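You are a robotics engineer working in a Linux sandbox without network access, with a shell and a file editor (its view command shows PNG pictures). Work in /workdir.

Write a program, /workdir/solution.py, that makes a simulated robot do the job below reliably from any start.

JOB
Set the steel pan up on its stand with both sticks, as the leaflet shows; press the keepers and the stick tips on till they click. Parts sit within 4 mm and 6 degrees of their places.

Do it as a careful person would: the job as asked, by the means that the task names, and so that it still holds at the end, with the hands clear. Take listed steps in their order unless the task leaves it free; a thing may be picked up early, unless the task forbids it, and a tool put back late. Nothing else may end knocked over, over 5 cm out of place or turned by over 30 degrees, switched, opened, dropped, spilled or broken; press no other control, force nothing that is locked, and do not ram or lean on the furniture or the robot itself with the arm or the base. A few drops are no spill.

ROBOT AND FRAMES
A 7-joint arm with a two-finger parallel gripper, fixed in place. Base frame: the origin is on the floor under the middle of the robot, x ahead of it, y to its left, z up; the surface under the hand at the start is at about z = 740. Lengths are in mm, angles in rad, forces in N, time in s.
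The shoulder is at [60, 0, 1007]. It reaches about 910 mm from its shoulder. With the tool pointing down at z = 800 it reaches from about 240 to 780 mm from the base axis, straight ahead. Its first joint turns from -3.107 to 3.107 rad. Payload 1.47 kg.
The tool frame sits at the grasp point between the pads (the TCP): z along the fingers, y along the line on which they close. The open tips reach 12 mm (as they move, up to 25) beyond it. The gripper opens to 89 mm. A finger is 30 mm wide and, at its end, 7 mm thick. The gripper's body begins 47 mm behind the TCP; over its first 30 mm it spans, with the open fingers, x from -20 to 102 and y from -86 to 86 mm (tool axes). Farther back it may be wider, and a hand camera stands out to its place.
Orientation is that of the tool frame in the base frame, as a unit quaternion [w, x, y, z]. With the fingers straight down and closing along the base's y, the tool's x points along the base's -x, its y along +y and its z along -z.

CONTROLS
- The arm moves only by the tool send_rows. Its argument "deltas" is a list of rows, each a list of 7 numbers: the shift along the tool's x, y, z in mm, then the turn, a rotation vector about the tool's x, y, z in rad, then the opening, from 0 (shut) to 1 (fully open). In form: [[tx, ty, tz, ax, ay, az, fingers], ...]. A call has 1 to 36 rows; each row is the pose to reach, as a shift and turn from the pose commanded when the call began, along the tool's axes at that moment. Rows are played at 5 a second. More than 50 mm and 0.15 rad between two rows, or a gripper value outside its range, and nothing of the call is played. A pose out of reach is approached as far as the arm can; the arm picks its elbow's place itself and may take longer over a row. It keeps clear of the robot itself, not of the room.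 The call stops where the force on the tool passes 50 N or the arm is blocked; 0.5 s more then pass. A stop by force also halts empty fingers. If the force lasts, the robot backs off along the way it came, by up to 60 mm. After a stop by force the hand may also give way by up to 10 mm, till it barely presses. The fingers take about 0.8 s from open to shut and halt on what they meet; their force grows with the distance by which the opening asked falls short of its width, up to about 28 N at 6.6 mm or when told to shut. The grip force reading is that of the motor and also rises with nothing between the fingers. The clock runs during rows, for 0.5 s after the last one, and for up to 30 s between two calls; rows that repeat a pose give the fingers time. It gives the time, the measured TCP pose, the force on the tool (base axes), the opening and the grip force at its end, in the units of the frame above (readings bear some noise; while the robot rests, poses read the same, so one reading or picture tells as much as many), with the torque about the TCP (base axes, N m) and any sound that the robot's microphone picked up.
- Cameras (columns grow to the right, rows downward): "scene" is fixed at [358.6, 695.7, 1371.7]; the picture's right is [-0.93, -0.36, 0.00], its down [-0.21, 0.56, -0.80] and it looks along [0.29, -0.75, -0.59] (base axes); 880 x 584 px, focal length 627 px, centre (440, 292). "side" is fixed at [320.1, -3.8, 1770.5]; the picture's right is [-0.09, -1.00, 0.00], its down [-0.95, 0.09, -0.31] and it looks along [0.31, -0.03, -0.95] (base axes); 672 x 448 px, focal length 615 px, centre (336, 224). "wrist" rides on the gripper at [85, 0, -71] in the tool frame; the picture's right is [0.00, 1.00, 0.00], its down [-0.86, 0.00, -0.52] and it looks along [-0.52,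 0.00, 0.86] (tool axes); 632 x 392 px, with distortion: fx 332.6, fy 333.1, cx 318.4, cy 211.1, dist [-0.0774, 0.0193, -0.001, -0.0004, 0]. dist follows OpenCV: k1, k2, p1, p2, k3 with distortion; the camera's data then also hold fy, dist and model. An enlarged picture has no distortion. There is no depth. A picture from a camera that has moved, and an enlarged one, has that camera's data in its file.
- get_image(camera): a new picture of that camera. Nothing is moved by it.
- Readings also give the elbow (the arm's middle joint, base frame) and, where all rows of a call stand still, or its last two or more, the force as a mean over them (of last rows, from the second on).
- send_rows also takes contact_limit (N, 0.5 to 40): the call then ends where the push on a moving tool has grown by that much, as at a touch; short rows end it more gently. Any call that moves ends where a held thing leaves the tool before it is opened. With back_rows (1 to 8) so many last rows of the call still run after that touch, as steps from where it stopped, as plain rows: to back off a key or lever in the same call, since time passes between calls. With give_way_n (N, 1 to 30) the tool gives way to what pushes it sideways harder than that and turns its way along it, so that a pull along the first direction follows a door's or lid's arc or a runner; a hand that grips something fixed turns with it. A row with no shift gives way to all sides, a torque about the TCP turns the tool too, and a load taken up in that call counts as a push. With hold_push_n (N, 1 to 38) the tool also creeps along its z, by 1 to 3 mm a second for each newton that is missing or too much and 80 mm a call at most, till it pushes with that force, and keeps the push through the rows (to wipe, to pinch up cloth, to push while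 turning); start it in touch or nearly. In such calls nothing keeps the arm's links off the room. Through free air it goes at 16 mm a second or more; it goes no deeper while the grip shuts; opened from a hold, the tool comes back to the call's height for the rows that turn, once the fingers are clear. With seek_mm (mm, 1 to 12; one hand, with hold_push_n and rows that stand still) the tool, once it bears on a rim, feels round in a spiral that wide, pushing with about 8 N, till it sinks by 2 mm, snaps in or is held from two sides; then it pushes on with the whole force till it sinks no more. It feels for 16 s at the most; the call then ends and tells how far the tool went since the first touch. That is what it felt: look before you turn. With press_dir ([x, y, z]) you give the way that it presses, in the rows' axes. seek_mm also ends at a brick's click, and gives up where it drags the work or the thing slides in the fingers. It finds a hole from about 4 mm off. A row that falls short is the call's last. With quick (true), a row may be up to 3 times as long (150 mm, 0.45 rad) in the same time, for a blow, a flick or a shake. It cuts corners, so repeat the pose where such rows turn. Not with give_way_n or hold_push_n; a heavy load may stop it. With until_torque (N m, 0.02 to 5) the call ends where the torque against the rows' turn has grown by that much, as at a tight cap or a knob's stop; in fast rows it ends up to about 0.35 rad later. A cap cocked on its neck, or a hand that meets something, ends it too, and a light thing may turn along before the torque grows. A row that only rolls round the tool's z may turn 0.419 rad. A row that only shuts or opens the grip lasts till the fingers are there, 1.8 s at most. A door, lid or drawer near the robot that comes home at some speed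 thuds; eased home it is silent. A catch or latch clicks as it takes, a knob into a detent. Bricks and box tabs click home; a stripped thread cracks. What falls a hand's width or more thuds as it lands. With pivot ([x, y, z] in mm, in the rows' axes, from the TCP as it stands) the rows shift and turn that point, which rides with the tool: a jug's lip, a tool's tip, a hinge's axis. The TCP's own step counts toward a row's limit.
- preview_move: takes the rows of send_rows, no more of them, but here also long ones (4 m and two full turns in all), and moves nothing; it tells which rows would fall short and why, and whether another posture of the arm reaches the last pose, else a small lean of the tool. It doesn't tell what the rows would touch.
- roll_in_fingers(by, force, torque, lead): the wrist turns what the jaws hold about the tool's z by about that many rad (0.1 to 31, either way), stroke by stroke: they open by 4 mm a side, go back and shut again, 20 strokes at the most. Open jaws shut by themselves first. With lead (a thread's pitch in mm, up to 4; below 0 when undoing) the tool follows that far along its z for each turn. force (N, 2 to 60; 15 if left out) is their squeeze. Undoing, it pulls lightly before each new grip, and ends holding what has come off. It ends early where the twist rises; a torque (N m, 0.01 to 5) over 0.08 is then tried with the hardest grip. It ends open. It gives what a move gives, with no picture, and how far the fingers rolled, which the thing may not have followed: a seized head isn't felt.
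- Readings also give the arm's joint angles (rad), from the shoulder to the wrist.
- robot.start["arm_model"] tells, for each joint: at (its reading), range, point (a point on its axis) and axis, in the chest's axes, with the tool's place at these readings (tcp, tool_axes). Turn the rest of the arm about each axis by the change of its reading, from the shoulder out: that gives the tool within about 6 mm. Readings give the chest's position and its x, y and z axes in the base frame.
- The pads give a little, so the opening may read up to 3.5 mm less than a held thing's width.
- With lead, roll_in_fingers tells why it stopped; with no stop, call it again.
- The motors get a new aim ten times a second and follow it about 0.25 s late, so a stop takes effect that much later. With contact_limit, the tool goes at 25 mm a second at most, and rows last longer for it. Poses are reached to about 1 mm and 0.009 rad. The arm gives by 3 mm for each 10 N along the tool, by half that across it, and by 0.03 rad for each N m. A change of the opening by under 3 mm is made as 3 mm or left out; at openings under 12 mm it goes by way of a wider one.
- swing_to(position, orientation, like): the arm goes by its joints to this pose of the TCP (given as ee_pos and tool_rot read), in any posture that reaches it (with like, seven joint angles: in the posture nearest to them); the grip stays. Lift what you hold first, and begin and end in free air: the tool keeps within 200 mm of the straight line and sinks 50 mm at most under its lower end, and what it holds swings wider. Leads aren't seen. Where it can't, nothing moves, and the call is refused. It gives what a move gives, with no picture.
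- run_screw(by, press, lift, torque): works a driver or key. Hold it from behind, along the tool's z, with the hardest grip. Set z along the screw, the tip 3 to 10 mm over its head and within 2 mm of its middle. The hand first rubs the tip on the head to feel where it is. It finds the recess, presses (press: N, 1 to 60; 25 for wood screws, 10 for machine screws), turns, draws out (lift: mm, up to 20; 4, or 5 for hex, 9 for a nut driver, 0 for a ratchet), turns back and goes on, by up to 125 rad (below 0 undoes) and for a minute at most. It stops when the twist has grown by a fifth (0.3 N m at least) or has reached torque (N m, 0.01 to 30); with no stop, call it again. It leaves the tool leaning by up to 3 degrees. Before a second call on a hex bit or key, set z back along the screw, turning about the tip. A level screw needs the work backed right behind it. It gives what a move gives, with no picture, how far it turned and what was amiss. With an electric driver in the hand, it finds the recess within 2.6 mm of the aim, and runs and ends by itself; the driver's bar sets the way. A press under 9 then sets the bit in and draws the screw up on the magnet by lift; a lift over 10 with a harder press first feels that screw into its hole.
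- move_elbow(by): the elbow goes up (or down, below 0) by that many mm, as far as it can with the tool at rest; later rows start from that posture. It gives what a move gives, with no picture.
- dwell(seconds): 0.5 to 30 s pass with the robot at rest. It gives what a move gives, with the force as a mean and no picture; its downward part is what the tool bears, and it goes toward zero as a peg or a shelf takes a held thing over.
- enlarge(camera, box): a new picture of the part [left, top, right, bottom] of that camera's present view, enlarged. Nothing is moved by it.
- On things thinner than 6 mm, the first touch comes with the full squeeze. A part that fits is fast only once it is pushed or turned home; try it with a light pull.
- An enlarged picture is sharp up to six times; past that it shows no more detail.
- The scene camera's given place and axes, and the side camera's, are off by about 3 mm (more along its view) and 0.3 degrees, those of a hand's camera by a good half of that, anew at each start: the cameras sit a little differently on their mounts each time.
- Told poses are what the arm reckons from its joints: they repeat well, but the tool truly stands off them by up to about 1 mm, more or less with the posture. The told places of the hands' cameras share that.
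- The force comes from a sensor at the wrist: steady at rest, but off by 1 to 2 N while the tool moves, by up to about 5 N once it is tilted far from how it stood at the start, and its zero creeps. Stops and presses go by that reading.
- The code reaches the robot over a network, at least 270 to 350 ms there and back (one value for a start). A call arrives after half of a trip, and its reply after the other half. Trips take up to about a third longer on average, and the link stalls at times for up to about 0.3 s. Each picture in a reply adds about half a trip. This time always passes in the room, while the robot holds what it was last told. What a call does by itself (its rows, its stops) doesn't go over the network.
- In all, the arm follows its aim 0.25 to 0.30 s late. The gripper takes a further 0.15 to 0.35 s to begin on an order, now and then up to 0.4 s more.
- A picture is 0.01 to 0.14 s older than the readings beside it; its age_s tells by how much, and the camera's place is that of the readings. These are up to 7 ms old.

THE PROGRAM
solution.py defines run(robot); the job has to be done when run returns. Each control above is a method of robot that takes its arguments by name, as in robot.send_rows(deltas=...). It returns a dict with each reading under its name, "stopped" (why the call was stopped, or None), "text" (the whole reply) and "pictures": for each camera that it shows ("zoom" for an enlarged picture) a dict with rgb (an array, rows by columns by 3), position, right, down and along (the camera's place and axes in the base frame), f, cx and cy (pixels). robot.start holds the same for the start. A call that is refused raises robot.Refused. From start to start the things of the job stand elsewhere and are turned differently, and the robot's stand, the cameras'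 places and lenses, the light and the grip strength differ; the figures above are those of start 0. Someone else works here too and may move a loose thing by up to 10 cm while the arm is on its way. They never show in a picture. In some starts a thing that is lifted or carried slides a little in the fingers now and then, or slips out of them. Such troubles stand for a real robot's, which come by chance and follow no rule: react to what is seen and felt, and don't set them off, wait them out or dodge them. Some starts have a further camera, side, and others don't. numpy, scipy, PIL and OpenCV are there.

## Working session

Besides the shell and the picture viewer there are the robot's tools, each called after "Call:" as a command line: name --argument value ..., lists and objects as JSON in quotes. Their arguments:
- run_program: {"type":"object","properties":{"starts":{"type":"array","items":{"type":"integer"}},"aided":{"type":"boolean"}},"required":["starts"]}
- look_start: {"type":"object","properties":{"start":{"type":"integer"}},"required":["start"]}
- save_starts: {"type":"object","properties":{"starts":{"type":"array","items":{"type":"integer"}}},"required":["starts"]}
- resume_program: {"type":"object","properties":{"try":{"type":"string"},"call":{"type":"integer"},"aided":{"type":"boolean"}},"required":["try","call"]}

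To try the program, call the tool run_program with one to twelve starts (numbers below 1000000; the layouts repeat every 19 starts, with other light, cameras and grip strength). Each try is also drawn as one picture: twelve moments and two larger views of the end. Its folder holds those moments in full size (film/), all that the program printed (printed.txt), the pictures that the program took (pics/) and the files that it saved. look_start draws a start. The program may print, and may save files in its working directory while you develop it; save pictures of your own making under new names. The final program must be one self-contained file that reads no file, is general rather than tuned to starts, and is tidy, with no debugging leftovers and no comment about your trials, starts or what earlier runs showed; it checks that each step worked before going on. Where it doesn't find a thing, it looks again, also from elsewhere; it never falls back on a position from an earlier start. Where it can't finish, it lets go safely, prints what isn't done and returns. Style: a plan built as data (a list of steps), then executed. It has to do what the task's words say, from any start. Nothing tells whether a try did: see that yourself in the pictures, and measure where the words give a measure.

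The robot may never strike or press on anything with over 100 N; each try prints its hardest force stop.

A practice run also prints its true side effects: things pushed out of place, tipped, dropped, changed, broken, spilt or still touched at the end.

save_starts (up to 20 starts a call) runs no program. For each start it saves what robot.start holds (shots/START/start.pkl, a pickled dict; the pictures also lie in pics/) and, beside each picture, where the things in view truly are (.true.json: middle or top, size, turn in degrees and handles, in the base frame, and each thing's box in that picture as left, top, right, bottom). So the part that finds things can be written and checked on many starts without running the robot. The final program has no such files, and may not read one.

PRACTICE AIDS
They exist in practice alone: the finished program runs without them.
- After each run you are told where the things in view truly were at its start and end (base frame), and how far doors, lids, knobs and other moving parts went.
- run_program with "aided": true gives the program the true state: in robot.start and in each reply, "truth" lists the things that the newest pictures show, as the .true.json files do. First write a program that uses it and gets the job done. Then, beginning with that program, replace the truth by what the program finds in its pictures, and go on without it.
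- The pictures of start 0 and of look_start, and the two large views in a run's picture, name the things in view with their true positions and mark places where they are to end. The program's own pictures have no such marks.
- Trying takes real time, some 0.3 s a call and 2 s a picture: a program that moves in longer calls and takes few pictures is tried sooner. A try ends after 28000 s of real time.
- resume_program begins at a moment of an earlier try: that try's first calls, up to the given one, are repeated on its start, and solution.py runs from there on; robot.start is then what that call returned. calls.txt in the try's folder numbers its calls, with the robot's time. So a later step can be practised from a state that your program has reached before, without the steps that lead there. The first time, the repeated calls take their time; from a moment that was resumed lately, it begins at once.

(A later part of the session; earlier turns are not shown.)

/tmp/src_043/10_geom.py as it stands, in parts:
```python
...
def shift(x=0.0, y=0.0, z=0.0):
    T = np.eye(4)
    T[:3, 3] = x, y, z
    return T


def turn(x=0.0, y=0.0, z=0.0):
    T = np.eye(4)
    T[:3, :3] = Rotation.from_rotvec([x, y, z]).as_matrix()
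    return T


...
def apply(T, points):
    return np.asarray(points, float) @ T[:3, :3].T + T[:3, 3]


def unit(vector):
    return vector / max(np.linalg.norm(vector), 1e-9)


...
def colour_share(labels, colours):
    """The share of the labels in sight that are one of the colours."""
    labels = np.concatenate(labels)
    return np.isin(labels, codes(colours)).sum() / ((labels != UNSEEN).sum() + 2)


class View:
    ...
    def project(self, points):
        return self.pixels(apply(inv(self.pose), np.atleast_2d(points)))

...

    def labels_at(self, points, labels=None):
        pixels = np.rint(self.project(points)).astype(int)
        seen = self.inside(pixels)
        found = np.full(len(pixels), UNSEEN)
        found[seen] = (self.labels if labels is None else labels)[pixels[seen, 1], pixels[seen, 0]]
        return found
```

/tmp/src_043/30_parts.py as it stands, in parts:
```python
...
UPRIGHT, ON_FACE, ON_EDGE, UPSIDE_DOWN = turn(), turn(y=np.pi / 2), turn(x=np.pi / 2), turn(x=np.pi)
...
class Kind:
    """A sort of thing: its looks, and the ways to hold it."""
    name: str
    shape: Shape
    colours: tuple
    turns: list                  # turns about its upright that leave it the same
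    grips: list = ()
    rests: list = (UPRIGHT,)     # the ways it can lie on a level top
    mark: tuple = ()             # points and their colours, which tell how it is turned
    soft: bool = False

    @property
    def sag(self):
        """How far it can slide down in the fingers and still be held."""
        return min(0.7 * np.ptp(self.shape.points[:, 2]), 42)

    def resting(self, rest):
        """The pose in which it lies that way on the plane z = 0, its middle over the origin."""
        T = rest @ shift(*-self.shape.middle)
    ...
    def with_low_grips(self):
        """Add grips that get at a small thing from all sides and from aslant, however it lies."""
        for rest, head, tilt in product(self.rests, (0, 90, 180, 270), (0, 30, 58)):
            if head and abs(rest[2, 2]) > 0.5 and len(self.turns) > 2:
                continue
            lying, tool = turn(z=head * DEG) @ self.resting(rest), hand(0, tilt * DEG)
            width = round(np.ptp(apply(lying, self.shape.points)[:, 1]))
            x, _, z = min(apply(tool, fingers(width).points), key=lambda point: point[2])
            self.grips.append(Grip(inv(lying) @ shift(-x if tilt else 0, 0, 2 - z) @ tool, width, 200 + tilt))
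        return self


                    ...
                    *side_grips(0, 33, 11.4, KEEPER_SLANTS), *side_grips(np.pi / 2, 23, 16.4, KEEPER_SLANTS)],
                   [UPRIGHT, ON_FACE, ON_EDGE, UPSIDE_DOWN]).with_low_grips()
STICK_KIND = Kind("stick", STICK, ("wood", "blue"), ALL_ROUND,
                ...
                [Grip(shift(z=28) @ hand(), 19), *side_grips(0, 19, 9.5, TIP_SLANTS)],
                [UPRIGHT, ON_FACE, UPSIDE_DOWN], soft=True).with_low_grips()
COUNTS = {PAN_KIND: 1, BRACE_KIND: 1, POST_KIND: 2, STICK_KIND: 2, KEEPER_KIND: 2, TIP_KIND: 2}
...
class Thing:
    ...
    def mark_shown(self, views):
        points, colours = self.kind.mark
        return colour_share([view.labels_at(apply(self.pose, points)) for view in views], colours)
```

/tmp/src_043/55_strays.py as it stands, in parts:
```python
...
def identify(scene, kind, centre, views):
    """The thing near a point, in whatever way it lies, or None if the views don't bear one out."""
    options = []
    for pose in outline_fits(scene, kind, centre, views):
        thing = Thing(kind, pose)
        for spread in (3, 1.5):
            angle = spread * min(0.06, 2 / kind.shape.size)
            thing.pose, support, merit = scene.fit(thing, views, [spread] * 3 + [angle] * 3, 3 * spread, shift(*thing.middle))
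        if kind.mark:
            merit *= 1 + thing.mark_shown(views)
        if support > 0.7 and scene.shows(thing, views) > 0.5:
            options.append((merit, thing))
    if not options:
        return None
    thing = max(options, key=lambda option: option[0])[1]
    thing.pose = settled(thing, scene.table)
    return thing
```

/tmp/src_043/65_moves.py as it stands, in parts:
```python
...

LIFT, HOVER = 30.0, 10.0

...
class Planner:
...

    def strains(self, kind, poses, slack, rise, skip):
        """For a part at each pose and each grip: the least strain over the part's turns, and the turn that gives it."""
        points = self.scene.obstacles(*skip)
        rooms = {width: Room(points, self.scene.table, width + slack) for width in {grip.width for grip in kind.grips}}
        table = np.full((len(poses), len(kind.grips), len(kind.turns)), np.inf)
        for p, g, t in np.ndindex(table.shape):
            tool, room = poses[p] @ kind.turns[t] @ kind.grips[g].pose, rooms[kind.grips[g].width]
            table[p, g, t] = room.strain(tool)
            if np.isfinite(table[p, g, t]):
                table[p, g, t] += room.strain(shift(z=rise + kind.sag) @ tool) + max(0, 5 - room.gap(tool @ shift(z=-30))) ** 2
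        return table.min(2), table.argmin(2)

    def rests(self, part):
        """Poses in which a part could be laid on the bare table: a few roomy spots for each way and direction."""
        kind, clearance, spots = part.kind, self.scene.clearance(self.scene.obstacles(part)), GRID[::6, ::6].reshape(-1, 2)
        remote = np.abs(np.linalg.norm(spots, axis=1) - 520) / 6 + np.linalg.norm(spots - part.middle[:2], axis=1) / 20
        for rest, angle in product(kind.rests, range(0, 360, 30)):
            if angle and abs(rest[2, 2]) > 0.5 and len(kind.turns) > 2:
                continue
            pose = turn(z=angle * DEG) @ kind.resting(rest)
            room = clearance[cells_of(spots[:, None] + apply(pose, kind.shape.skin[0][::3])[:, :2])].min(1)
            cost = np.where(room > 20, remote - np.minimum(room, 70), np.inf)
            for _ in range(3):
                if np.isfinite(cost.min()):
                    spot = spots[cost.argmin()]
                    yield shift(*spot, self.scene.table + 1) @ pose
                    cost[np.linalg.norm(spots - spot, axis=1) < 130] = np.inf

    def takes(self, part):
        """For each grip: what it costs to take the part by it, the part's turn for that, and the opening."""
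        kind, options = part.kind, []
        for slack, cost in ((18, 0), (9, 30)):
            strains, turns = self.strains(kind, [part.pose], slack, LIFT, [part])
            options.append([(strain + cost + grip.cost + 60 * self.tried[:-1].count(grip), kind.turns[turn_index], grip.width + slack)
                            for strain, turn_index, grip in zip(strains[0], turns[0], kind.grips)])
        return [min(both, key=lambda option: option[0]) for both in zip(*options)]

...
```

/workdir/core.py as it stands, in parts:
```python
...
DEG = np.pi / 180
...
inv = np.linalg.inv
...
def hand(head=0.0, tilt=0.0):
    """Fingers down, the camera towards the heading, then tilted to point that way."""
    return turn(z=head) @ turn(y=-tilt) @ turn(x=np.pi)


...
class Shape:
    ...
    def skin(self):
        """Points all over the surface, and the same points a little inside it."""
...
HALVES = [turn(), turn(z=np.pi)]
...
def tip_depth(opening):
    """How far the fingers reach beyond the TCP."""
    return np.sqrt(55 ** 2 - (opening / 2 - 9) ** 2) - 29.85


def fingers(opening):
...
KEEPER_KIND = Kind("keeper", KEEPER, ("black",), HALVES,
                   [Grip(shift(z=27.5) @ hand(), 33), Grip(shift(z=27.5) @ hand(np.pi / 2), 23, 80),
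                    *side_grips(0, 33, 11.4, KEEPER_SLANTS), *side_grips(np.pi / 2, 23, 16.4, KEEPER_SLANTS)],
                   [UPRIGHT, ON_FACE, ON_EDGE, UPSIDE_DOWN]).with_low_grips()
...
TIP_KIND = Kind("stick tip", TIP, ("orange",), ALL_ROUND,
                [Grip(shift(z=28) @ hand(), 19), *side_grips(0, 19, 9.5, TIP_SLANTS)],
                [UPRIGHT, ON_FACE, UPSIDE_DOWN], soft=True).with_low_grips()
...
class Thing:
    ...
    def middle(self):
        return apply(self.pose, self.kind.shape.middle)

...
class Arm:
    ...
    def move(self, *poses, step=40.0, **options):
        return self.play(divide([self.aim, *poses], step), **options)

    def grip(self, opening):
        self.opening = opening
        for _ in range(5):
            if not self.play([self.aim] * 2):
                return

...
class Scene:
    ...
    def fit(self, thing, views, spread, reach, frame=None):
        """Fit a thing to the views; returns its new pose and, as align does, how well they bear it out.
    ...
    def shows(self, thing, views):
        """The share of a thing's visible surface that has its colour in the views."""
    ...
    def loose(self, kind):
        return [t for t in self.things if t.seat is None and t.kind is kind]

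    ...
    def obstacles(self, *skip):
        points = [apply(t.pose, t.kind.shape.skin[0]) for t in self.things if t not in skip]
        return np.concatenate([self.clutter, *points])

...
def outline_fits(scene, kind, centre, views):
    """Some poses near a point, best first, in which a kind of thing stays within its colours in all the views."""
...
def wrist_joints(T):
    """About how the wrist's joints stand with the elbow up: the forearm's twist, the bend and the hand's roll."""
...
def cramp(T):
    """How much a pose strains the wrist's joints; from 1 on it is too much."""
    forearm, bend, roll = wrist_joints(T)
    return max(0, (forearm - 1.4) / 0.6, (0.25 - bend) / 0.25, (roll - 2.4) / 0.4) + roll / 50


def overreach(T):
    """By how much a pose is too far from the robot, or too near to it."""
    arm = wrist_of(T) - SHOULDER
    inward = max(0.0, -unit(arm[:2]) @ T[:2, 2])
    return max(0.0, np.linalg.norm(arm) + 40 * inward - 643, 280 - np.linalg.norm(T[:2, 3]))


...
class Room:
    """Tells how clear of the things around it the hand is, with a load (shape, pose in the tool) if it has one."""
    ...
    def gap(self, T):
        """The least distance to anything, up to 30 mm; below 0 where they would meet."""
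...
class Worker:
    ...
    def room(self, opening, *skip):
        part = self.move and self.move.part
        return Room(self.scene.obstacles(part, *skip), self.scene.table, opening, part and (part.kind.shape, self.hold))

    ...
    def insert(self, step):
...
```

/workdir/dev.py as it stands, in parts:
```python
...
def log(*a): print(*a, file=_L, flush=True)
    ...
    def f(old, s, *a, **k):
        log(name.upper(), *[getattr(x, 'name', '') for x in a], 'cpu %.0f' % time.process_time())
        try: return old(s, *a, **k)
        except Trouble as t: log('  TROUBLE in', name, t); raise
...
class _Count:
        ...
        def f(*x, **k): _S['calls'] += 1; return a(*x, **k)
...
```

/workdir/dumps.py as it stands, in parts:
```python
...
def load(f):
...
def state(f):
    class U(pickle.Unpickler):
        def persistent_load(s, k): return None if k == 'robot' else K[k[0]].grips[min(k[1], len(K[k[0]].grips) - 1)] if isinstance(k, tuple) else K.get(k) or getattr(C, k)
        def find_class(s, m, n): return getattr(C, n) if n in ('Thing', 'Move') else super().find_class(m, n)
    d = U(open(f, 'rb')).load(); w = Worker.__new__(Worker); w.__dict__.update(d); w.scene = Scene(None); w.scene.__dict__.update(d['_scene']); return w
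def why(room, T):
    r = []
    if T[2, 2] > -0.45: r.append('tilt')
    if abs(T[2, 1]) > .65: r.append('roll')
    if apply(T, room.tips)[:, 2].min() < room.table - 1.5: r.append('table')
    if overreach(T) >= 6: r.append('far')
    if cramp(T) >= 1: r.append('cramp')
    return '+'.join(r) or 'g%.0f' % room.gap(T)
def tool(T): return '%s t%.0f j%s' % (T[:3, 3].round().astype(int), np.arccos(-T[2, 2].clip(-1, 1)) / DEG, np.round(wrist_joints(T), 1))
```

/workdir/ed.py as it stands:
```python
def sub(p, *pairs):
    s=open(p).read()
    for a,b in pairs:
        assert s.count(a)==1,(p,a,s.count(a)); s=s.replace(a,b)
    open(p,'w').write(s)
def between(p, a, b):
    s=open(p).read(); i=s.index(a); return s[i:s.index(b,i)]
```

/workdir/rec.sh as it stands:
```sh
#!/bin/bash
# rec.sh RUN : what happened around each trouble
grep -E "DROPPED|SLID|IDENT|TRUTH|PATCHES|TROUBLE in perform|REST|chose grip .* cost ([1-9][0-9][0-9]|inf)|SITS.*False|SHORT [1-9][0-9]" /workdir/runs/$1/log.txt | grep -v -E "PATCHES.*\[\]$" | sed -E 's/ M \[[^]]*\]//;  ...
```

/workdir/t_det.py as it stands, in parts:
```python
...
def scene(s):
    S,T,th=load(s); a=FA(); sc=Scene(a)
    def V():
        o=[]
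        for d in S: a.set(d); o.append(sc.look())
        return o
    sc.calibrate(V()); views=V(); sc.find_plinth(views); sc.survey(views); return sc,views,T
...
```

```bash
cd /workdir && cat ed.py && python3 - <<'E'
from ed import *
sub('src/30_parts.py',
("    soft: bool = False\n", "    hollow: bool = False         # whether it is a cap, open at its underside\n    soft: bool = False\n"),
("[UPRIGHT, ON_FACE, ON_EDGE, UPSIDE_DOWN]).with_low_grips()", "[UPRIGHT, ON_FACE, ON_EDGE, UPSIDE_DOWN], hollow=True).with_low_grips()"),
("[UPRIGHT, ON_FACE, UPSIDE_DOWN], soft=True)", "[UPRIGHT, ON_FACE, UPSIDE_DOWN], hollow=True, soft=True)"),
("""        return colour_share([view.labels_at(apply(self.pose, points)) for view in views], colours)
""", """        return colour_share([view.labels_at(apply(self.pose, points)) for view in views], colours)

    def hollow_shown(self, views):
        \"\"\"How much darker than its rim the hole shows, in each view that faces it.\"\"\"
        corners = self.kind.shape.points[self.kind.shape.points[:, 2] == 0]
        rim = np.linspace(corners, np.roll(corners, 1, 0), 5)[:, len(corners) // 2 + 1:].reshape(-1, 3)
        return [np.median(view.light_at(apply(self.pose, 0.85 * rim)))
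                - np.percentile(view.light_at(apply(self.pose, 0.33 * rim)), 25)
                for view in views if unit((self.pose - view.pose)[:3, 3]) @ self.pose[:3, 2] > 0.3]
"""))
sub('src/10_geom.py',
("""    def labels_at(self""", """    def light_at(self, points):
        return ndimage.map_coordinates(np.log(self.rgb.max(2) + 6), self.project(points).T[::-1], order=1)

    def labels_at(self"""))
sub('src/55_strays.py',
("""            merit *= 1 + thing.mark_shown(views)
""", """            merit *= 1 + thing.mark_shown(views)
        if kind.hollow:
            merit *= np.interp(max(thing.hollow_shown(views), default=0.2), (0, 0.4), (0.7, 1.3))
"""))
E
bash build.sh; cat > t_shade.py <<'E'
from dumps import *
import glob
from multiprocessing import Pool
def one(f):
    s,vs,k,c=load(f)
    if not k.hollow: return
    t=identify(s,k,c,vs)
    if not t or t.pose[2,2]>.9: return
    m=k.shape.middle; o=Thing(k,t.pose@shift(*m)@turn(x=np.pi)@shift(*-m))
    o.pose,sup,mer=s.fit(o,vs,[1.5]*3+[.09]*3,4.5,shift(*o.middle))
    F=lambda t:'%.2f'%max(t.hollow_shown(vs),default=np.nan)
    return '%s %s %s|%s'%(f[5:-4],k.name[-3:],F(t),F(o))
print('; '.join(filter(None,Pool(2).map(one,sorted(glob.glob('runs/0[234]*/ident*.pkl'))))))
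E
python3 t_shade.py | sed 's/_start/_/g; s/\/ident/:/g'
```

```text
def sub(p, *pairs):
    s=open(p).read()
    for a,b in pairs:
        assert s.count(a)==1,(p,a,s.count(a)); s=s.replace(a,b)
    open(p,'w').write(s)
def between(p, a, b):
    s=open(p).read(); i=s.index(a); return s[i:s.index(b,i)]
021_14:091 tip 0.72|0.11; 033_3:032 per 1.62|nan; 033_3:044 per 0.97|0.08; 033_3:067 per 1.01|0.09; 034_33:067 tip 1.68|nan; 037_63:042 per 0.69|0.00; 042_90:077 tip nan|-0.06; 043_1006:062 tip 0.89|-0.08; 044_200:114 tip 0.80|-0.05; 044_201:033 per 1.86|nan; 044_201:045 per 0.34|nan; 044_201:111 tip 0.77|-0.08; 044_202:047 per 1.83|nan; 044_202:075 per 1.54|nan; 044_202:084 per 1.93|nan; 044_202:096 per 0.35|0.18; 044_202:137 tip nan|-0.10; 044_202:158 tip nan|-0.07; 044_202:170 tip nan|-0.10; 044_203:036 per 0.73|0.09; 044_204:033 per 1.68|nan; 044_204:051 per 1.51|-0.02; 044_204:075 per 1.74|nan; 044_204:087 per nan|0.03; 044_204:140 tip 1.39|-0.01; 044_206:037 per 0.16|0.41; 044_206:049 per 1.79|nan; 044_206:056 per 1.13|0.19; 044_206:242 per 1.03|0.05; 044_206:280 per 0.98|0.11; 044_206:315 per 1.04|0.07; 044_207:032 per 1.12|nan; 044_207:107 tip nan|-0.09; 044_207:120 tip nan|0.09; 044_207:137 tip nan|-0.15
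```

```bash
cd /workdir && ./rec.sh 044_start202 190 | sed -n 4,40p
```

```text
 TRUTH [([658, -384, 791], 0)]
 HELD 38 keeper 0.78/17 1.00/32 1.00/32 SLID [-1.25 -0.09 0.75 -0 0.03 0 ]
DROPPED at [580 47 975]
 TROUBLE in perform the keeper has left the fingers
 PATCHES keeper [[765, 94, 754], [725, 205, 770], [720, 282, 770], [725, 142, 778], [715, 210, 802]]
 IDENT [47, 48, 49, 50] keeper near [765 94 754] -> (([766 , 94.1, 748.4]), 'up', ([ 0., -0., -1]), 'z axis', ([-0., -0., -1])) 1.4s 1.00/96 0.99/144 0.73/59 0.75/64 0.47/-11 0.49/-4 0.37/-3
 TRUTH [([585, -177, 923], 0), ([766, 94, 748], 180)]
 chose grip 22 cost 929 [761 84 770] tilt 35 cam -0.6 j [0.8 0.8 1.4] over 0 -> REST up [0 1 0] [396 321 769] tilt 55 cam +0.8 j [1.2 1.1 2.6] over 0
 TROUBLE in perform there is no clear way
 chose grip 22 cost 929 [761 85 769] tilt 35 cam -0.6 j [0.8 0.8 1.4] over 0 -> REST up [0 1 0] [396 321 769] tilt 55 cam +0.8 j [1.2 1.1 2.6] over 0
 TROUBLE in perform there is no clear way
 chose grip 12 cost 988 [766 95 767] tilt 0 cam +0.0 j [0 1.2 0.5] over 0 -> REST up [ 0 0 -1] [490 190 768] tilt 0 cam -0.0 j [0 0.6 0.6] over 0
 HELD 74 keeper 0.73/21 0.94/38 0.83/32 SLID [-0.71 -0.2 0.81 0 -0.01 -0 ]
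 IDENT [75, 76, 77, 78] keeper near [491 191 746] -> (([491.2, 191.7, 748.4]), 'up', ([ 0., -0., -1]), 'z axis', ([ 0., -0., -1])) 1.5s 0.98/102 1.00/174 0.75/72 0.77/69 0.36/-37 0.33/-57 0.
 TRUTH [([585, -177, 923], 0), ([491, 191, 748], 180)]
 chose grip 10 cost 594 [499 205 769] tilt 35 cam -0.6 j [0.3 1.4 0.4] over 0 -> REST up [-1 0 0] [373 419 768] tilt 55 cam +0.8 j [0.9 1.4 2.5] over 0
 TROUBLE in perform the keeper has left the fingers
 PATCHES keeper [[518, 257, 758], [715, 208, 802], [720, 200, 786], [725, 145, 778], [730, 140, 762]]
 IDENT [84, 85, 86, 87] keeper near [518 257 758] -> (([516.3, 258.4, 748.4]), 'up', ([ 0., -0., -1]), 'z axis', ([-0., 0., -1])) 1.4s 0.99/102 0.99/157 0.75/61 0.67/47 0.52/2 0.35/-37 0.42/
 TRUTH [([585, -177, 923], 0), ([517, 258, 748], 180)]
 chose grip 10 cost 542 [513 274 769] tilt 35 cam -0.6 j [0.5 1.2 0.7] over 0 -> REST up [-1 0 0] [524 358 768] tilt 55 cam +0.8 j [0.8 1.5 2.4] over 0
 IDENT [96, 97, 98, 99] keeper near [535 340 751] -> (([534.2, 341 , 751.4]), 'up', ([-1., 0., 0]), 'z axis', ([ 0.49, -0.87, 0 ])) 1.5s 1.00/119 0.88/94 0.42/-45 0.36/-40 0.50/-32 0.62/30 0
 TRUTH [([585, -177, 923], 0), ([535, 340, 751], 90)]
 chose grip 5 cost 171 [543 325 769] tilt 35 cam +0.6 j [0.8 1 2.2] over 0 -> seat [583 65 942] tilt 55 cam -0.8 j [0.8 1.6 0.9] over 0
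DROPPED at [ 444 -107 1012]
 TROUBLE in perform the stick has left the fingers
 PATCHES stick [[410, -115, 748], [603, 205, 751]]
 IDENT [111, 112, 113, 114] stick near [ 410 -115 748] -> (([ 413.2, -111.5, 745 ]), 'up', ([-1., 0., 0]), 'z axis', ([-0.73, -0.69, 0 ])) 0.9s 0.99/131 0.99/132 0.43/-6
 TRUTH [([698, 193, 819], 0), ([414, -112, 745], 90)]
 chose grip 9 cost 162 [ 403 -121 770] tilt 35 cam +0.6 j [1.2 0.6 2.4] over 0 -> seat [ 547 -238 841] tilt 55 cam -0.8 j [0.7 1.8 0.7] over 0
 SHORT 26.3
 TROUBLE in perform the stick tip has left the fingers
 PATCHES stick tip [[425, 117, 755], [696, 257, 746]]
 IDENT [137, 138, 139, 140] stick tip near [425 117 755] -> (([423.1, 121.5, 749.5]), 'up', ([-1., 0., 0]), 'z axis', ([0.82, 0.57, 0 ])) 1.3s 0.99/58 0.79/46 0.58/-3 0.55/-9 0.46/-7 0.46/-1
 TRUTH [([593, 261, 750], 0), ([423, 121, 749], 87)]
 chose grip 3 cost 163 [427 124 770] tilt 35 cam -0.6 j [0.1 1.3 0.1] over 0 -> seat [ 537 -231 894] tilt 55 cam +0.8 j [0.9 1.4 2.3] over 0
 SHORT 11.9
```

```bash
cd /workdir && python3 - <<'E'
from ed import *
sub('src/30_parts.py',
(between('src/30_parts.py', "        corners = self.kind", "                for view in views if unit"),
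"""        points = self.kind.shape.skin[0]
        rim = points[points[:, 2] == 0]
        return [np.median(view.light_at(apply(self.pose, 0.92 * rim)))
                - np.percentile(view.light_at(apply(self.pose, 0.4 * rim)), 25)
"""))
E
bash build.sh; python3 t_shade.py | sed 's/_start/_/g; s/\/ident/:/g' | tr ';' '\n' | grep -E "206|202:096|201:045" | tr '\n' ';'; echo; python3 - <<'E'
from dumps import *
s,vs,k,c=load('runs/044_start206/ident037.pkl'); ims=[]
for pose in outline_fits(s,k,c,vs)[:3]:
    t=Thing(k,pose)
    for spread in (3,1.5):
        a=spread*min(0.06,2/k.shape.size); t.pose,sup,m=s.fit(t,vs,[spread]*3+[a]*3,3*spread,shift(*t.middle))
    print(t.middle,t.pose[:3,2],sup,m,np.round(t.hollow_shown(vs),2),s.shows(t,vs), [round(unit((t.pose-v.pose)[:3,3])@t.pose[:3,2],2) for v in vs])
P=k.shape.skin[0]; print(P[P[:,2]==0].shape, np.abs(P[P[:,2]==0]).min(0))
E
```

```text
 044_201:045 per 0.25|nan; 044_202:096 per 0.32|0.14; 044_206:037 per 0.45|0.12; 044_206:049 per 1.76|nan; 044_206:056 per 0.78|0.05; 044_206:242 per 0.81|0.04; 044_206:280 per 0.78|0.05; 044_206:315 per 0.89|0.03;
[503.99 338.46 755.55] [ 0.71 -0.71  0.01] 0.9054324294260712 89.76067179107407 [0.37] 0.960431654676259 [np.float64(-0.22), np.float64(0.42), np.float64(-0.42), np.float64(0.28)]
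[504.11 338.36 755.5 ] [-0.71  0.71 -0.03] 0.8854340396146525 95.2994671769405 [0.13] 0.9496402877697842 [np.float64(0.13), np.float64(-0.49), np.float64(0.34), np.float64(-0.36)]
[503.74 338.46 755.79] [0.94 0.34 0.03] 0.39919268580808087 -29.548997526989027 [] 0.89568345323741 [np.float64(-0.56), np.float64(0.24), np.float64(0.09), np.float64(-0.25)]
(96, 3) [0.   1.35 0.  ]
```

```bash
cd /workdir && L=runs/044_start202/log.txt; n=$(grep -n "no clear way" $L | head -1 | cut -d: -f1); sed -n "$((n-14)),$((n+2))p" $L | sed -E 's/ M \[[^]]*\]//' | grep -v err | cut -c1-170; echo ......; L=runs/044_start201/log.txt; n=$(grep -n "no clear way" $L | head -1 | cut -d: -f1); sed -n "$((n-22)),$((n+12))p" $L | sed -E 's/ M \[[^]]*\]//' | grep -v err | cut -c1-170
```

```text
  route [[640, 200, 1050]] gap 30
  mv 348s [640.0, 199.9, 1049.6] F [1.1, -0.1, -0.2] w 89.0 0.1 j [ 0.7 -0.3  0.   0.5  0. ]  
  route [[400, 0, 1050]] gap 30
  mv 351s [398.9, 0.8, 1049.2] F [0.4, 0.0, 0.4] w 89.0 0.0 j [ 0.5 -0.3 -0.4  1.1  0.3]  
  route [[640, -200, 1050]] gap 30
  mv 354s [638.2, -199.8, 1049.0] F [0.9, 0.6, -0.3] w 89.0 0.1 j [ 0.5 -0.9  0.2  0.5 -0.1]  
  route [[380, -330, 1050]] gap 30
  mv 358s [380.0, -330.1, 1049.6] F [0.3, 0.1, -0.2] w 89.0 0.1 j [ 0.2 -0.8 -0.5  1.   0.3]  
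  chose grip 22 cost 929 [761.  84. 770.] tilt 35 cam -0.6 j [0.8 0.8 1.4] over 0 -> REST up [0. 1. 0.] [396. 321. 769.] tilt 55 cam +0.8 j [1.2 1.1 2.6] over 0
PICK  cpu 33
  TROUBLE in pick there is no clear way
  TROUBLE in perform there is no clear way
STATE 149 recover
......
  route [[640, -200, 1050]] gap 30
  mv 522s [639.7, -199.8, 1049.6] F [0.2, 0.4, 0.3] w 88.9 0.1 j [-0.4  0.   0.   0.5 -0.1]  
  route [[380, -330, 1050]] gap 30
  mv 526s [381.0, -329.9, 1049.9] F [-0.1, 0.4, 0.2] w 88.9 0.1 j [-0.6 -0.2 -0.1  0.9 -0. ]  
  chose grip 15 cost 567 [738.  66. 766.] tilt 0 cam -0.0 j [0.  1.  0.7] over 0 -> REST up [-1.  0.  0.] [473. 249. 767.] tilt 0 cam +0.0 j [0.  0.6 1.1] over 0
PICK  cpu 44
  route [[453, -202, 1050], [526, -75, 1050], [599, 53, 1050], [738, 66, 839]] gap 19
  mv 536s [738.6, 66.5, 840.4] F [0.0, 0.1, -0.2] w 28.4 0.0 j [-0.   0.2 -0.1  1.2 -0.6]  
  see [75] stick OK [-0.  -0.8 -0.1] [-0.2  0.   0. ] sup 1.00 col 0.92 at [763.1  91.3 745. ]
  mv 538s [738.2, 67.2, 793.8] F [-0.3, -0.1, 0.1] w 28.4 0.1 j [-0.   0.2 -0.2  1.1 -0.6]  
  see [76] stick OK [-0.1 -0.2 -0.3] [ 0.  0. -0.] sup 1.00 col 0.84 at [763.2  91.6 745. ]
  mv 542s [737.8, 67.0, 765.5] F [-0.3, 0.1, -0.2] w 28.4 0.1 j [-0.   0.2 -0.2  1.  -0.6]  
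  mv 544s [738.1, 67.2, 766.7] F [0.0, -0.2, 0.3] w 10.1 28.2 j [-0.   0.2 -0.2  1.  -0.6]  
  mv 547s [738.0, 67.8, 837.9] F [-0.1, 0.0, -0.2] w 10.1 27.8 j [-0.   0.2 -0.1  1.2 -0.6]  
SET_DOWN  cpu 45
  TROUBLE in set_down there is no clear way
  TROUBLE in perform there is no clear way
STATE 219 recover
RECOVER cpu 45
  mv 551s [739.8, 67.7, 908.6] F [3.8, -0.8, -4.4] w 10.1 27.4 j [ 0.   0.2 -0.1  1.3 -0.6]  
SET_DOWN  cpu 45
  TROUBLE in set_down there is no clear way
  mv 555s [740.6, 67.7, 908.3] F [-0.3, 0.0, 0.0] w 18.0 0.1 j [ 0.   0.2 -0.1  1.3 -0.6]  ['heard: thud']
  mv 559s [738.2, 68.9, 970.7] F [-0.2, 0.0, -0.1] w 18.0 0.1 j [ 0.   0.2 -0.1  1.5 -0.6]  
STATE 222 perform
```

```bash
cd /workdir && cat > /tmp/nw.py <<'E'
import sys; sys.path.insert(0,'/workdir')
from dumps import *
w=state('runs/044_start201/state219.pkl'); s=w.scene; m=w.move
A=shift(z=72)@w.origin@m.grip.pose; room=w.room(10.1); B=shift(z=72)@m.rest@m.end_turn@inv(w.hold)
def near(room,T):
    best=[]
    for name,P in [('clutter',s.clutter)]+[(t.kind.name,apply(t.pose,t.kind.shape.skin[0])) for t in s.things if not (w.move and t is w.move.part)]:
        keep=room.points; room.points=P; g=room.gap(T); room.points=keep
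        if g<25: best.append('%s %.1f'%(name,g))
    return best
print(tool(A),near(room,A),tool(B),near(room,B))
for dz in (-72,-50,-30,0,20,40,60,70,100,140,200): T=shift(z=dz)@A; print(dz,near(room,T),'over %.0f cramp %.2f'%(overreach(T),cramp(T)))
print([(t.kind.name,t.middle.round().tolist()) for t in s.things])
w=state('runs/044_start202/state149.pkl'); s=w.scene; part=[t for t in s.loose(KEEPER_KIND)][0]; g=KEEPER_KIND.grips[22]
T=part.pose@g.pose; room=w.room(45)
for b in (0,15,28,45,60,73): U=T@shift(z=-b); print(b,tool(U),near(room,U),'over %.0f cramp %.2f'%(overreach(U),cramp(U)))
U=T@shift(z=-73)
for dz in (20,50,100,150,200): V=shift(z=dz)@U; print(dz,near(room,V),'over %.0f cramp %.2f'%(overreach(V),cramp(V)))
E
python3 /tmp/nw.py
```

```text
[738  67 838] t0 j[0.  1.2 0.7] ['pan -3.8'] [473 249 839] t0 j[0.  0.8 1.1] []
-72 ['clutter 0.0', 'plinth 0.0', 'rack 0.0', 'fork post 0.0', 'fork post 0.0', 'stick 0.0', 'pan 0.0', 'brace 0.0', 'keeper 0.0', 'stick tip 0.0', 'stick tip 0.0', 'keeper 0.0'] over 0 cramp 0.01
-50 ['clutter 22.0', 'plinth 14.1', 'rack 22.0', 'fork post 22.0', 'fork post 22.0', 'stick 22.0', 'pan 22.0', 'brace 22.0', 'keeper 22.0', 'stick tip 22.0', 'stick tip 22.0', 'keeper 22.0'] over 0 cramp 0.01
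-30 ['pan 24.9'] over 0 cramp 0.01
0 ['pan -3.8'] over 0 cramp 0.01
20 ['pan -3.5'] over 0 cramp 0.01
40 ['pan -3.6'] over 0 cramp 0.01
60 ['pan -2.1'] over 0 cramp 0.01
70 ['pan 7.9'] over 0 cramp 0.01
100 [] over 0 cramp 0.01
140 [] over 1 cramp 0.01
200 [] over 23 cramp 0.01
[('plinth', [594.0, -38.0, 766.0]), ('rack', [732.0, 257.0, 757.0]), ('fork post', [585.0, 74.0, 843.0]), ('fork post', [603.0, -149.0, 843.0]), ('stick', [732.0, 223.0, 819.0]), ('pan', [595.0, -38.0, 868.0]), ('brace', [595.0, -40.0, 801.0]), ('keeper', [584.0, 75.0, 921.0]), ('stick tip', [593.0, 224.0, 750.0]), ('stick tip', [599.0, 286.0, 750.0]), ('keeper', [603.0, -149.0, 921.0]), ('stick', [715.0, 45.0, 745.0])]
0 [761  84 770] t35 j[0.8 0.8 1.4] ['clutter 18.4', 'plinth 18.4', 'rack 12.0', 'fork post 18.4', 'fork post 18.4', 'stick 18.4', 'stick 18.4', 'brace 18.4', 'keeper 18.4', 'stick tip 18.4', 'stick tip 18.4', 'pan 8.9', 'keeper 11.1'] over 0 cramp 0.03
15 [758  76 782] t35 j[0.8 0.8 1.4] ['rack 23.0', 'pan 9.2', 'keeper 11.1'] over 0 cramp 0.03
28 [755  70 793] t35 j[0.8 0.8 1.4] ['pan 5.1', 'keeper 16.8'] over 0 cramp 0.03
45 [751  61 806] t35 j[0.8 0.9 1.4] ['pan 2.2'] over 0 cramp 0.03
60 [748  53 819] t35 j[0.8 0.9 1.4] ['pan 0.2'] over 0 cramp 0.03
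73 [745  46 829] t35 j[0.8 0.9 1.4] ['pan -1.8'] over 0 cramp 0.03
20 ['pan -1.8'] over 0 cramp 0.03
50 ['pan 3.0'] over 0 cramp 0.03
100 [] over 0 cramp 0.03
150 [] over 0 cramp 0.03
200 [] over 0 cramp 0.03
```

```bash
cd /workdir && for s in 204 205; do L=runs/044_start$s/log.txt; n=$(grep -n "TROUBLE in.*out of reach" $L | head -1 | cut -d: -f1); echo == $s; head -$n $L | grep chose | tail -1 | cut -c1-220;  sed -n "$((n-7)),$((n+12))p" $L | sed -E 's/ M \[[^]]*\]//' | grep -E "route|mv|TROUBLE in (p|s)[ie][ct]|^[A-Z]" | cut -c1-330; done
```

```text
== 204
  chose grip 16 cost 401 [414. 304. 770.] tilt 35 cam -0.6 j [1.  0.7 0.9] over 0 -> seat [570.  86. 942.] tilt 55 cam +0.8 j [1.8 0.2 2. ] over 0
  route [[585, 86, 969]] gap 15
  mv 693s [585.4, 86.3, 971.0] F [0.2, -0.3, 0.4] w 0.0 22.5 j [ 0.   0.6  2.7 -1.6 -3.1]  
  mv 697s [583.6, 85.4, 955.6] F [0.0, -0.5, 1.2] w 0.0 21.7 j [-0.1  0.7  2.6 -1.5 -3. ] stopped in row 16: touch ['heard: snap']
  mv 698s [585.0, 85.6, 959.5] F [0.3, 0.0, 0.0] w 0.0 22.3 j [-0.   0.7  2.6 -1.6 -3. ]  
  mv 700s [584.4, 85.6, 978.2] F [0.4, 0.1, -0.1] w 0.0 22.6 j [-0.   0.7  2.6 -1.6 -3. ]  ['out of reach, approached as far as the arm can: row 3 (row 3: joint 6, 7 at its end (1 is at the shoulder); short by 8.0 mm and 0.0 rad)']
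STATE 261 recover
RECOVER cpu 59
  mv 702s [584.4, 85.5, 978.2] F [0.4, -0.2, -0.1] w 8.2 0.1 j [-0.   0.7  2.6 -1.6 -3. ]  
  mv 703s [582.7, 84.8, 985.0] F [0.3, 0.0, -0.1] w 8.2 0.1 j [-0.   0.7  2.6 -1.7 -3. ]  ['out of reach, approached as far as the arm can: row 2 (row 2: joint 6, 7 at its end (1 is at the shoulder); short by 9.0 mm and 0.0 rad)']
STATE 263 perform
PERFORM left keeper  cpu 59
LOOK_AROUND keeper cpu 59
  route [[570, 280, 1080]] gap 30
  mv 706s [570.9, 280.0, 1080.3] F [0.6, -0.2, 0.1] w 88.7 0.2 j [ 0.4  0.7  2.4 -1.4 -2.3]  
== 205
  chose grip 9 cost 400 [563. 160. 770.] tilt 35 cam +0.6 j [1.2 0.1 1.4] over 0 -> seat [589. 143. 841.] tilt 55 cam -0.8 j [0.7 1.7 0.7] over 0
  mv 572s [564.0, 158.9, 841.7] F [0.1, -0.2, -1.0] w 9.6 27.7 j [-0.4  0.9  1.8 -0.3 -2.1]  
STATE 239 insert
INSERT left stick cpu 34
  route [[564, 159, 923], [586, 148, 931], [589, 143, 923]] gap 22
  mv 575s [577.1, 151.8, 928.3] F [0.0, -0.3, -0.7] w 9.6 28.1 j [-0.2  1.6  1.8 -1.7 -3.1]  ['out of reach, approached as far as the arm can: row 10 (row 10: joint 6, 7 at its end (1 is at the shoulder); short by 2.0 mm and 0.052 rad)']
STATE 240 recover
RECOVER cpu 34
  mv 577s [575.9, 151.2, 939.4] F [0.1, -0.4, -0.5] w 9.6 27.6 j [-0.2  1.6  1.8 -1.7 -3.1]  ['out of reach, approached as far as the arm can: row 3 (row 3: joint 6, 7 at its end (1 is at the shoulder); short by 7.0 mm and 0.0 rad)']
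  mv 578s [575.9, 151.2, 939.3] F [0.0, -0.3, -0.4] w 17.9 0.1 j [-0.2  1.6  1.8 -1.7 -3.1]  ['heard: thud']
  mv 580s [572.5, 150.9, 953.3] F [0.1, -0.3, -0.5] w 17.9 0.2 j [-0.2  1.5  1.9 -1.7 -3.1]  ['out of reach, approached as far as the arm can: row 3 (row 3: joint 6, 7 at its end (1 is at the shoulder); short by 8.0 mm and 0.0 rad)']
STATE 243 perform
PERFORM left stick  cpu 34
LOOK_AROUND stick cpu 34
  route [[531, 75, 1017], [490, 0, 1080]] gap 26
  mv 582s [490.3, 0.3, 1079.5] F [-0.1, 0.0, -1.1] w 17.9 0.0 j [-1.2  2.1  2.1 -1.4 -2.2]  
```

```bash
cd /workdir && for r in 044_start200 044_start202 044_start204; do L=runs/$r/log.txt; echo == $r; grep -B4 -E "held thing left|fingers closed to" $L | grep -E "  mv|route|closed" | sed -E 's/ M \[[^]]*\]//; s/j \[[^]]*\]//; s/the held thing left the tool; the commanded pose is now the measured one/LEFT/' | cut -c1-130 | tail -22; done
```

```text
== 044_start200
  route [[708, 31, 975], [709, 23, 975], [706, 10, 975], [701, -5, 975], [690, -22, 975], [675, -37, 975], [657, -50, 975], [636, 
  mv 117s [718.4, 30.3, 952.9] F [0.0, -0.4, 0.9] w 0.0 22.3  stopped in row 7: LEFT ['heard: thud']
  route [[589, 158, 948], [470, -131, 948], [470, -131, 967], [600, -183, 967]] gap 17
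  mv 469s [586.7, 154.7, 947.9] F [-0.1, 0.1, -0.3] w 0.0 22.9  stopped in row 7: LEFT 
  mv 725s [486.0, 74.8, 768.1] F [-0.1, -0.2, 0.6] w 17.1 4.1   
  mv 726s [486.0, 74.8, 768.1] F [-0.3, -0.4, 0.7] w 17.1 4.5   
  TROUBLE in pick the fingers closed to 17.1 mm on the stick tip
  TROUBLE in perform the fingers closed to 17.1 mm on the stick tip
== 044_start202
  mv 543s [499.1, 205.0, 769.0] F [0.0, 0.1, 0.0] w 50.9 0.2   
  mv 545s [498.9, 205.1, 769.1] F [0.2, 0.5, -0.1] w 32.6 27.8   
  mv 547s [499.7, 205.4, 810.8] F [-0.2, 0.2, -0.1] w 0.0 19.9  stopped in row 7: LEFT 
  route [[510, 168, 812], [412, 131, 812], [481, -186, 948], [545, -214, 948]] gap 15
  mv 927s [422.2, 134.0, 811.8] F [0.6, 0.0, -0.2] w 16.3 0.0  stopped in row 10: LEFT 
  mv 1221s [464.7, 252.1, 769.7] F [-0.1, 0.2, -0.4] w 36.8 0.1   
  mv 1224s [464.6, 252.2, 769.6] F [-0.2, 0.2, -0.5] w 19.2 0.1  stopped in row 2: LEFT 
== 044_start204
  route [[610, 347, 808], [593, 336, 808], [576, 325, 808], [559, 315, 808], [542, 304, 808], [525, 294, 808], [508, 283, 808], [4
  mv 217s [491.6, 199.7, 843.0] F [-0.2, -0.1, 0.0] w 0.0 20.4  stopped in row 32: LEFT 
  mv 329s [508.4, 226.7, 810.2] F [0.2, 0.0, -0.3] w 32.6 28.1   
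  route [[450, 285, 817], [403, 338, 817], [366, 397, 810]] gap 22
  mv 334s [365.9, 397.2, 810.0] F [-0.1, -0.1, -0.2] w 0.0 21.2  stopped in row 18: LEFT 
  mv 932s [478.8, 199.0, 768.5] F [0.5, 0.3, 0.0] w 36.7 0.1   
  mv 935s [478.7, 199.0, 768.4] F [0.5, 0.3, 0.0] w 21.8 1.4  stopped in row 2: LEFT 
```

```bash
cd /workdir && cat whyno.py; grep -h -E "^STATE" runs/044_start207/log.txt | tail -5; echo; cat runs/0[34]*/log.txt | grep -o -E " w 1[5-7]\.[0-9] [0-9.]+" | awk '$3<8{k=$2; if($3<0.8)e[k]++; else h[k]++} END{for(x=150;x<180;x++){k=sprintf("%.1f",x/10); if(e[k]+h[k]) printf "%s:%d/%d ",k,e[k],h[k]}; print ""}'
```

```text
from dumps import *
import glob, time
run, name = sys.argv[1:3]; f = sorted(glob.glob('runs/%s/state*.pkl' % run))[int(sys.argv[3]) if len(sys.argv) > 3 else -1]
w = state(f); st = next(p for p in PLAN if p.name == name); sc = w.scene; k = st.kind; home = sc.plinth.pose @ st.seat
for part in sc.loose(k):
    print(f, part.middle, part.pose[2, :3])
    for g, grip in enumerate(k.grips):
        r = Room(sc.obstacles(part), sc.table, grip.width + 9)
        if len(k.turns) < 3: print('  ', g, *[why(r, part.pose @ T @ grip.pose) for T in k.turns], '->', *[why(r, home @ T @ grip.pose) for T in k.turns], end=' |')
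        else: print('  ', g, *[why(r, P @ min(k.turns, key=lambda T: (min(r.strain(P @ T @ grip.pose), 1e5), (P @ T @ grip.pose)[2, 2] + abs((P @ T @ grip.pose)[2, 1]))) @ grip.pose) for P in (part.pose, home)], end=' |')
    t0 = time.time(); m = Planner(sc).next_move(part, home, st.depth, []); print('\n', m.cost, k.grips.index(m.grip), m.rest is not None and (m.rest[:3, 3], m.rest[2, :3]), '%.1fs' % (time.time() - t0))
STATE 338 perform
STATE 338 recover
STATE 340 perform
STATE 365 recover
STATE 367 perform

15.4:0/1 15.8:1/0 16.0:3/0 16.3:2/0 16.6:1/0 16.7:1/0 16.8:2/0 17.1:0/5 17.2:0/4 17.3:0/10 17.5:24/25 17.6:76/113 17.7:58/77 17.9:14/28 
```

```bash
cd /workdir && cat > /tmp/nw.py <<'E'
import sys; sys.path.insert(0,'/workdir')
from dumps import *
import glob
fs=sorted(glob.glob('runs/044_start207/state*.pkl'))
for f in fs[::-1]:
    w=state(f); s=w.scene
    if s.loose(TIP_KIND): break
print(f,[(t.kind.name,t.middle.round().tolist()) for t in s.things])
part=min(s.loose(TIP_KIND),key=lambda t:abs(t.middle[2]-769))
def near(room,T):
    best=[]
    for name,P in [(t.kind.name,apply(t.pose,t.kind.shape.skin[0])) for t in s.things if t is not part]:
        keep=room.points; room.points=P; g=room.gap(T); room.points=keep
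        best.append((round(float(g),1),name))
    return min(best)
for opening in (28,0):
  room=Room(s.obstacles(part),s.table,opening)
  for tilt in (35,45,55,63,72):
    out=[]
    for head in range(0,360,15):
      for cam in HALVES:
        T=hand(head*DEG,tilt*DEG)@cam; low=min(apply(T,fingers(opening).points),key=lambda p:p[2])
        T=shift(*part.middle[:2],761)@shift(-low[0]*0,0,-low[2])@T@shift(); T=shift(*(part.middle[:2]-apply(T,[0,0,tip_depth(opening)-6])[:2]))@T
        if room.gap(T)>-3: out.append('%d%s:%s%s'%(head,'' if cam is HALVES[0] else 'c',why(room,T),np.round(wrist_joints(T),1)))
    print(opening,tilt,*out)
E
python3 /tmp/nw.py
```

```text
runs/044_start207/state323.pkl [('plinth', [636.0, -52.0, 766.0]), ('rack', [719.0, 281.0, 757.0]), ('fork post', [639.0, 60.0, 843.0]), ('fork post', [632.0, -165.0, 843.0]), ('stick', [593.0, -199.0, 828.0]), ('pan', [636.0, -52.0, 867.0]), ('brace', [637.0, -54.0, 801.0]), ('keeper', [638.0, 61.0, 921.0]), ('keeper', [631.0, -164.0, 921.0]), ('stick tip', [459.0, 171.0, 750.0]), ('stick', [602.0, 98.0, 828.0]), ('stick tip', [596.0, 27.0, 769.0])]
28 35 330c:g-2[1.2 0.4 1.4]
28 45 330:g-2[1.7 0.5 2.3] 330c:g-2[1.7 0.5 0.9]
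28 55 330:g-1[2.  0.7 2.6] 345:cramp[2.4 0.6 2.8]
28 63 0:cramp[3.  0.8 3.1] 330:cramp[2.1 0.9 2.7] 345:cramp[2.5 0.8 2.9]
28 72 0:tilt+cramp[3.  1.1 3.1] 330:tilt+cramp[2.1 1.1 2.9] 345:tilt+cramp[2.6 1.1 3. ]
0 35 330c:g-1[1.2 0.4 1.4]
0 45 330:g1[1.7 0.5 2.3] 330c:g1[1.7 0.5 0.9]
0 55 330:g1[2.  0.7 2.6] 345:cramp[2.4 0.6 2.8]
0 63 0:cramp[3.  0.8 3.1] 315:g-3[1.7 1.  2.6] 330:cramp[2.1 0.9 2.7] 345:cramp[2.5 0.8 2.9]
0 72 0:tilt+cramp[3.  1.1 3.1] 330:tilt+cramp[2.1 1.1 2.9] 345:tilt+cramp[2.6 1.1 3. ]
```

```bash
cd /workdir && cat t_mc.py; grep -h -o -E "j \[[^]]*\]" runs/043_*/log.txt runs/042_*/log.txt | tr -d 'j[]' | awk '{for(i=1;i<=5;i++){if(NR==1||$i<lo[i])lo[i]=$i; if(NR==1||$i>hi[i])hi[i]=$i}} END{for(i=1;i<=5;i++)printf "%s..%s ",lo[i],hi[i]; print ""}'; grep -h "chose grip" runs/043_*/log.txt runs/042_*/log.txt | grep -o -E "j \[[^]]*\]" | tr -d 'j[]' | awk '{print $2}' | sort -n | uniq -c | head -5
```

```text
"""how often a part dropped near its carry can be taken"""
import sys; sys.dont_write_bytecode = True
from t_det import *
from scipy.spatial import cKDTree
from multiprocessing import Pool
import pickle, os
def cases(s, n, seed=0):
    sc, views, T = scene(s); rng = np.random.default_rng(s + seed); out = []
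    for step in PLAN:
        part = sc.loose(step.kind)[0]; home = sc.plinth.pose @ step.seat; a = part.middle; k = step.kind
        if k is not PAN_KIND:
            pts = sc.obstacles(part); tree = cKDTree(pts); pl = sc.plinth.pose; got = 0
            while got < n:
                xy = (a + (home[:3, 3] - a) * rng.random())[:2] + rng.normal(size=2) * 60
                pose = shift(*xy, sc.table) @ turn(z=rng.random() * 6.3) @ k.resting(k.rests[rng.integers(len(k.rests))])
                loc = apply(inv(pl) @ pose, k.shape.middle)
                if PLAN.index(step) > 3 and np.hypot(*loc[:2]) < 80: continue
                if abs(loc[0]) < 164 and abs(loc[1]) < 57: pose = shift(z=19.5) @ pose
                P = apply(pose, k.shape.skin[0]); P = P[P[:, 2] > P[:, 2].min() + 5]
                if tree.query(P)[0].min() < 3.5 or not sc.ground[cells_of(P)].all(): continue
                if any(((q > s_.low + 1) & (q < s_.high - 1)).all(1).any() for t in sc.things if t is not part for s_ in t.kind.shape.solids[:1] for q in [apply(inv(t.pose), P)]): continue
                got += 1; part.pose = pose; yield sc, step, part, loc
        part.pose, part.seat = home, step.seat
def draw(sc, part):
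    im = np.full((200, 200, 3), 255, np.uint8); P = sc.obstacles(part); P = P[np.argsort(P[:, 2])]
    def px(p): return (100 - (p[:, 1::-1] - part.middle[1::-1]) * 0.8).astype(int)
    for q, z in zip(px(P), P[:, 2]): cv2.circle(im, tuple(map(int, q)), 2, [int(np.clip(200 - (z - 740) * 1.1, 0, 255))] * 3, -1)
    for q in px(apply(part.pose, part.kind.shape.skin[0])): cv2.circle(im, tuple(map(int, q)), 1, (0, 0, 255), -1)
    cv2.circle(im, tuple(map(int, px(part.pose[None, :3, 3])[0])), 3, (255, 0, 0), -1)
    cv2.putText(im, '%s r%.0f z%.0f %s' % (part.kind.name[-4:], np.linalg.norm(part.middle[:2]), part.middle[2] - 740, 'UFE'[[2, 0, 1].index(np.abs(part.pose[2, :3]).argmax())]), (2, 12), 0, .45, (0, 128, 0)); im[0] = im[:, 0] = 0
    return im
def one(s):
    R = []
    for sc, step, part, loc in cases(s, int(sys.argv[1])):
        c = min(t[0] for t in Planner(sc).takes(part)); R.append((s, step.kind.name, part.middle, loc, part.pose[2, :3], c, None if np.isfinite(c) else draw(sc, part)))
    return R
if __name__ == '__main__':
    t0 = time.time(); R = sum(Pool(2).map(one, range(20, 32)), [])
    for k in COUNTS:
        r = [x for x in R if x[1] == k.name]; bad = [x for x in r if not np.isfinite(x[5])]
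        if r: print(k.name, len(bad), '/', len(r))
    print(time.time() - t0); ims = [x[6] for k in COUNTS for x in R if x[1] == k.name and x[6] is not None][:63]; ims += [ims[0] * 0] * (-len(ims) % 9)
    cv2.imwrite('/tmp/a.png', np.vstack([np.hstack(ims[i:i + 9]) for i in range(0, len(ims), 9)]))
-3...2.5 -2.6..2.7 -1.1..2.3 ..1.9 ..2.7 
      2 0.2
      5 0.3
      3 0.4
     16 0.5
     28 0.6
```

```bash
cd /workdir && python3 t_mc.py 12 && cp -r src /tmp/src_pre45 && python3 - <<'E'
from ed import *
sub('src/65_moves.py',
(between('src/65_moves.py', "    def strains(", "    def rests("),
'''    def strains(self, kind, poses, slack, rise, skip, backs=(0,)):
        """For a part at each pose and each grip: the least strain over the part's turns, and the turn that gives it.

        The hand has to be able to rise from there, after drawing back by one of backs."""
        points = self.scene.obstacles(*skip)
        rooms = {width: Room(points, self.scene.table, width + slack) for width in {grip.width for grip in kind.grips}}
        table = np.full((len(poses), len(kind.grips), len(kind.turns)), np.inf)
        for p, g, t in np.ndindex(table.shape):
            tool, room = poses[p] @ kind.turns[t] @ kind.grips[g].pose, rooms[kind.grips[g].width]
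            strain = room.strain(tool)
            if np.isfinite(strain):
                strain += min(back + room.strain(shift(z=rise + kind.sag) @ tool @ shift(z=-back)) for back in backs)
                table[p, g, t] = strain + max(0, 5 - room.gap(tool @ shift(z=-30))) ** 2
        return table.min(2), table.argmin(2)

'''),
("self.strains(kind, [part.pose], slack, LIFT, [part])", "self.strains(kind, [part.pose], slack, LIFT, [part], (0, DRAW))"),
("LIFT, HOVER = 30.0, 10.0", "LIFT, HOVER, DRAW = 30.0, 10.0, 70.0"))
E
bash build.sh; python3 t_mc.py 12; sed -i 's/product(self.rests, (0, 90, 180, 270), (0, 30, 58))/product(self.rests, range(0, 360, 30), (0, 30, 45, 58))/' src/30_parts.py; bash build.sh; python3 t_mc.py 12
```

```text
brace 4 / 144
fork post 17 / 288
stick 33 / 288
keeper 35 / 288
stick tip 38 / 288
159.99966835975647
brace 4 / 144
fork post 17 / 288
stick 32 / 288
keeper 31 / 288
stick tip 29 / 288
178.35164880752563
brace 4 / 144
fork post 17 / 288
stick 32 / 288
keeper 23 / 288
stick tip 23 / 288
232.8855562210083
```

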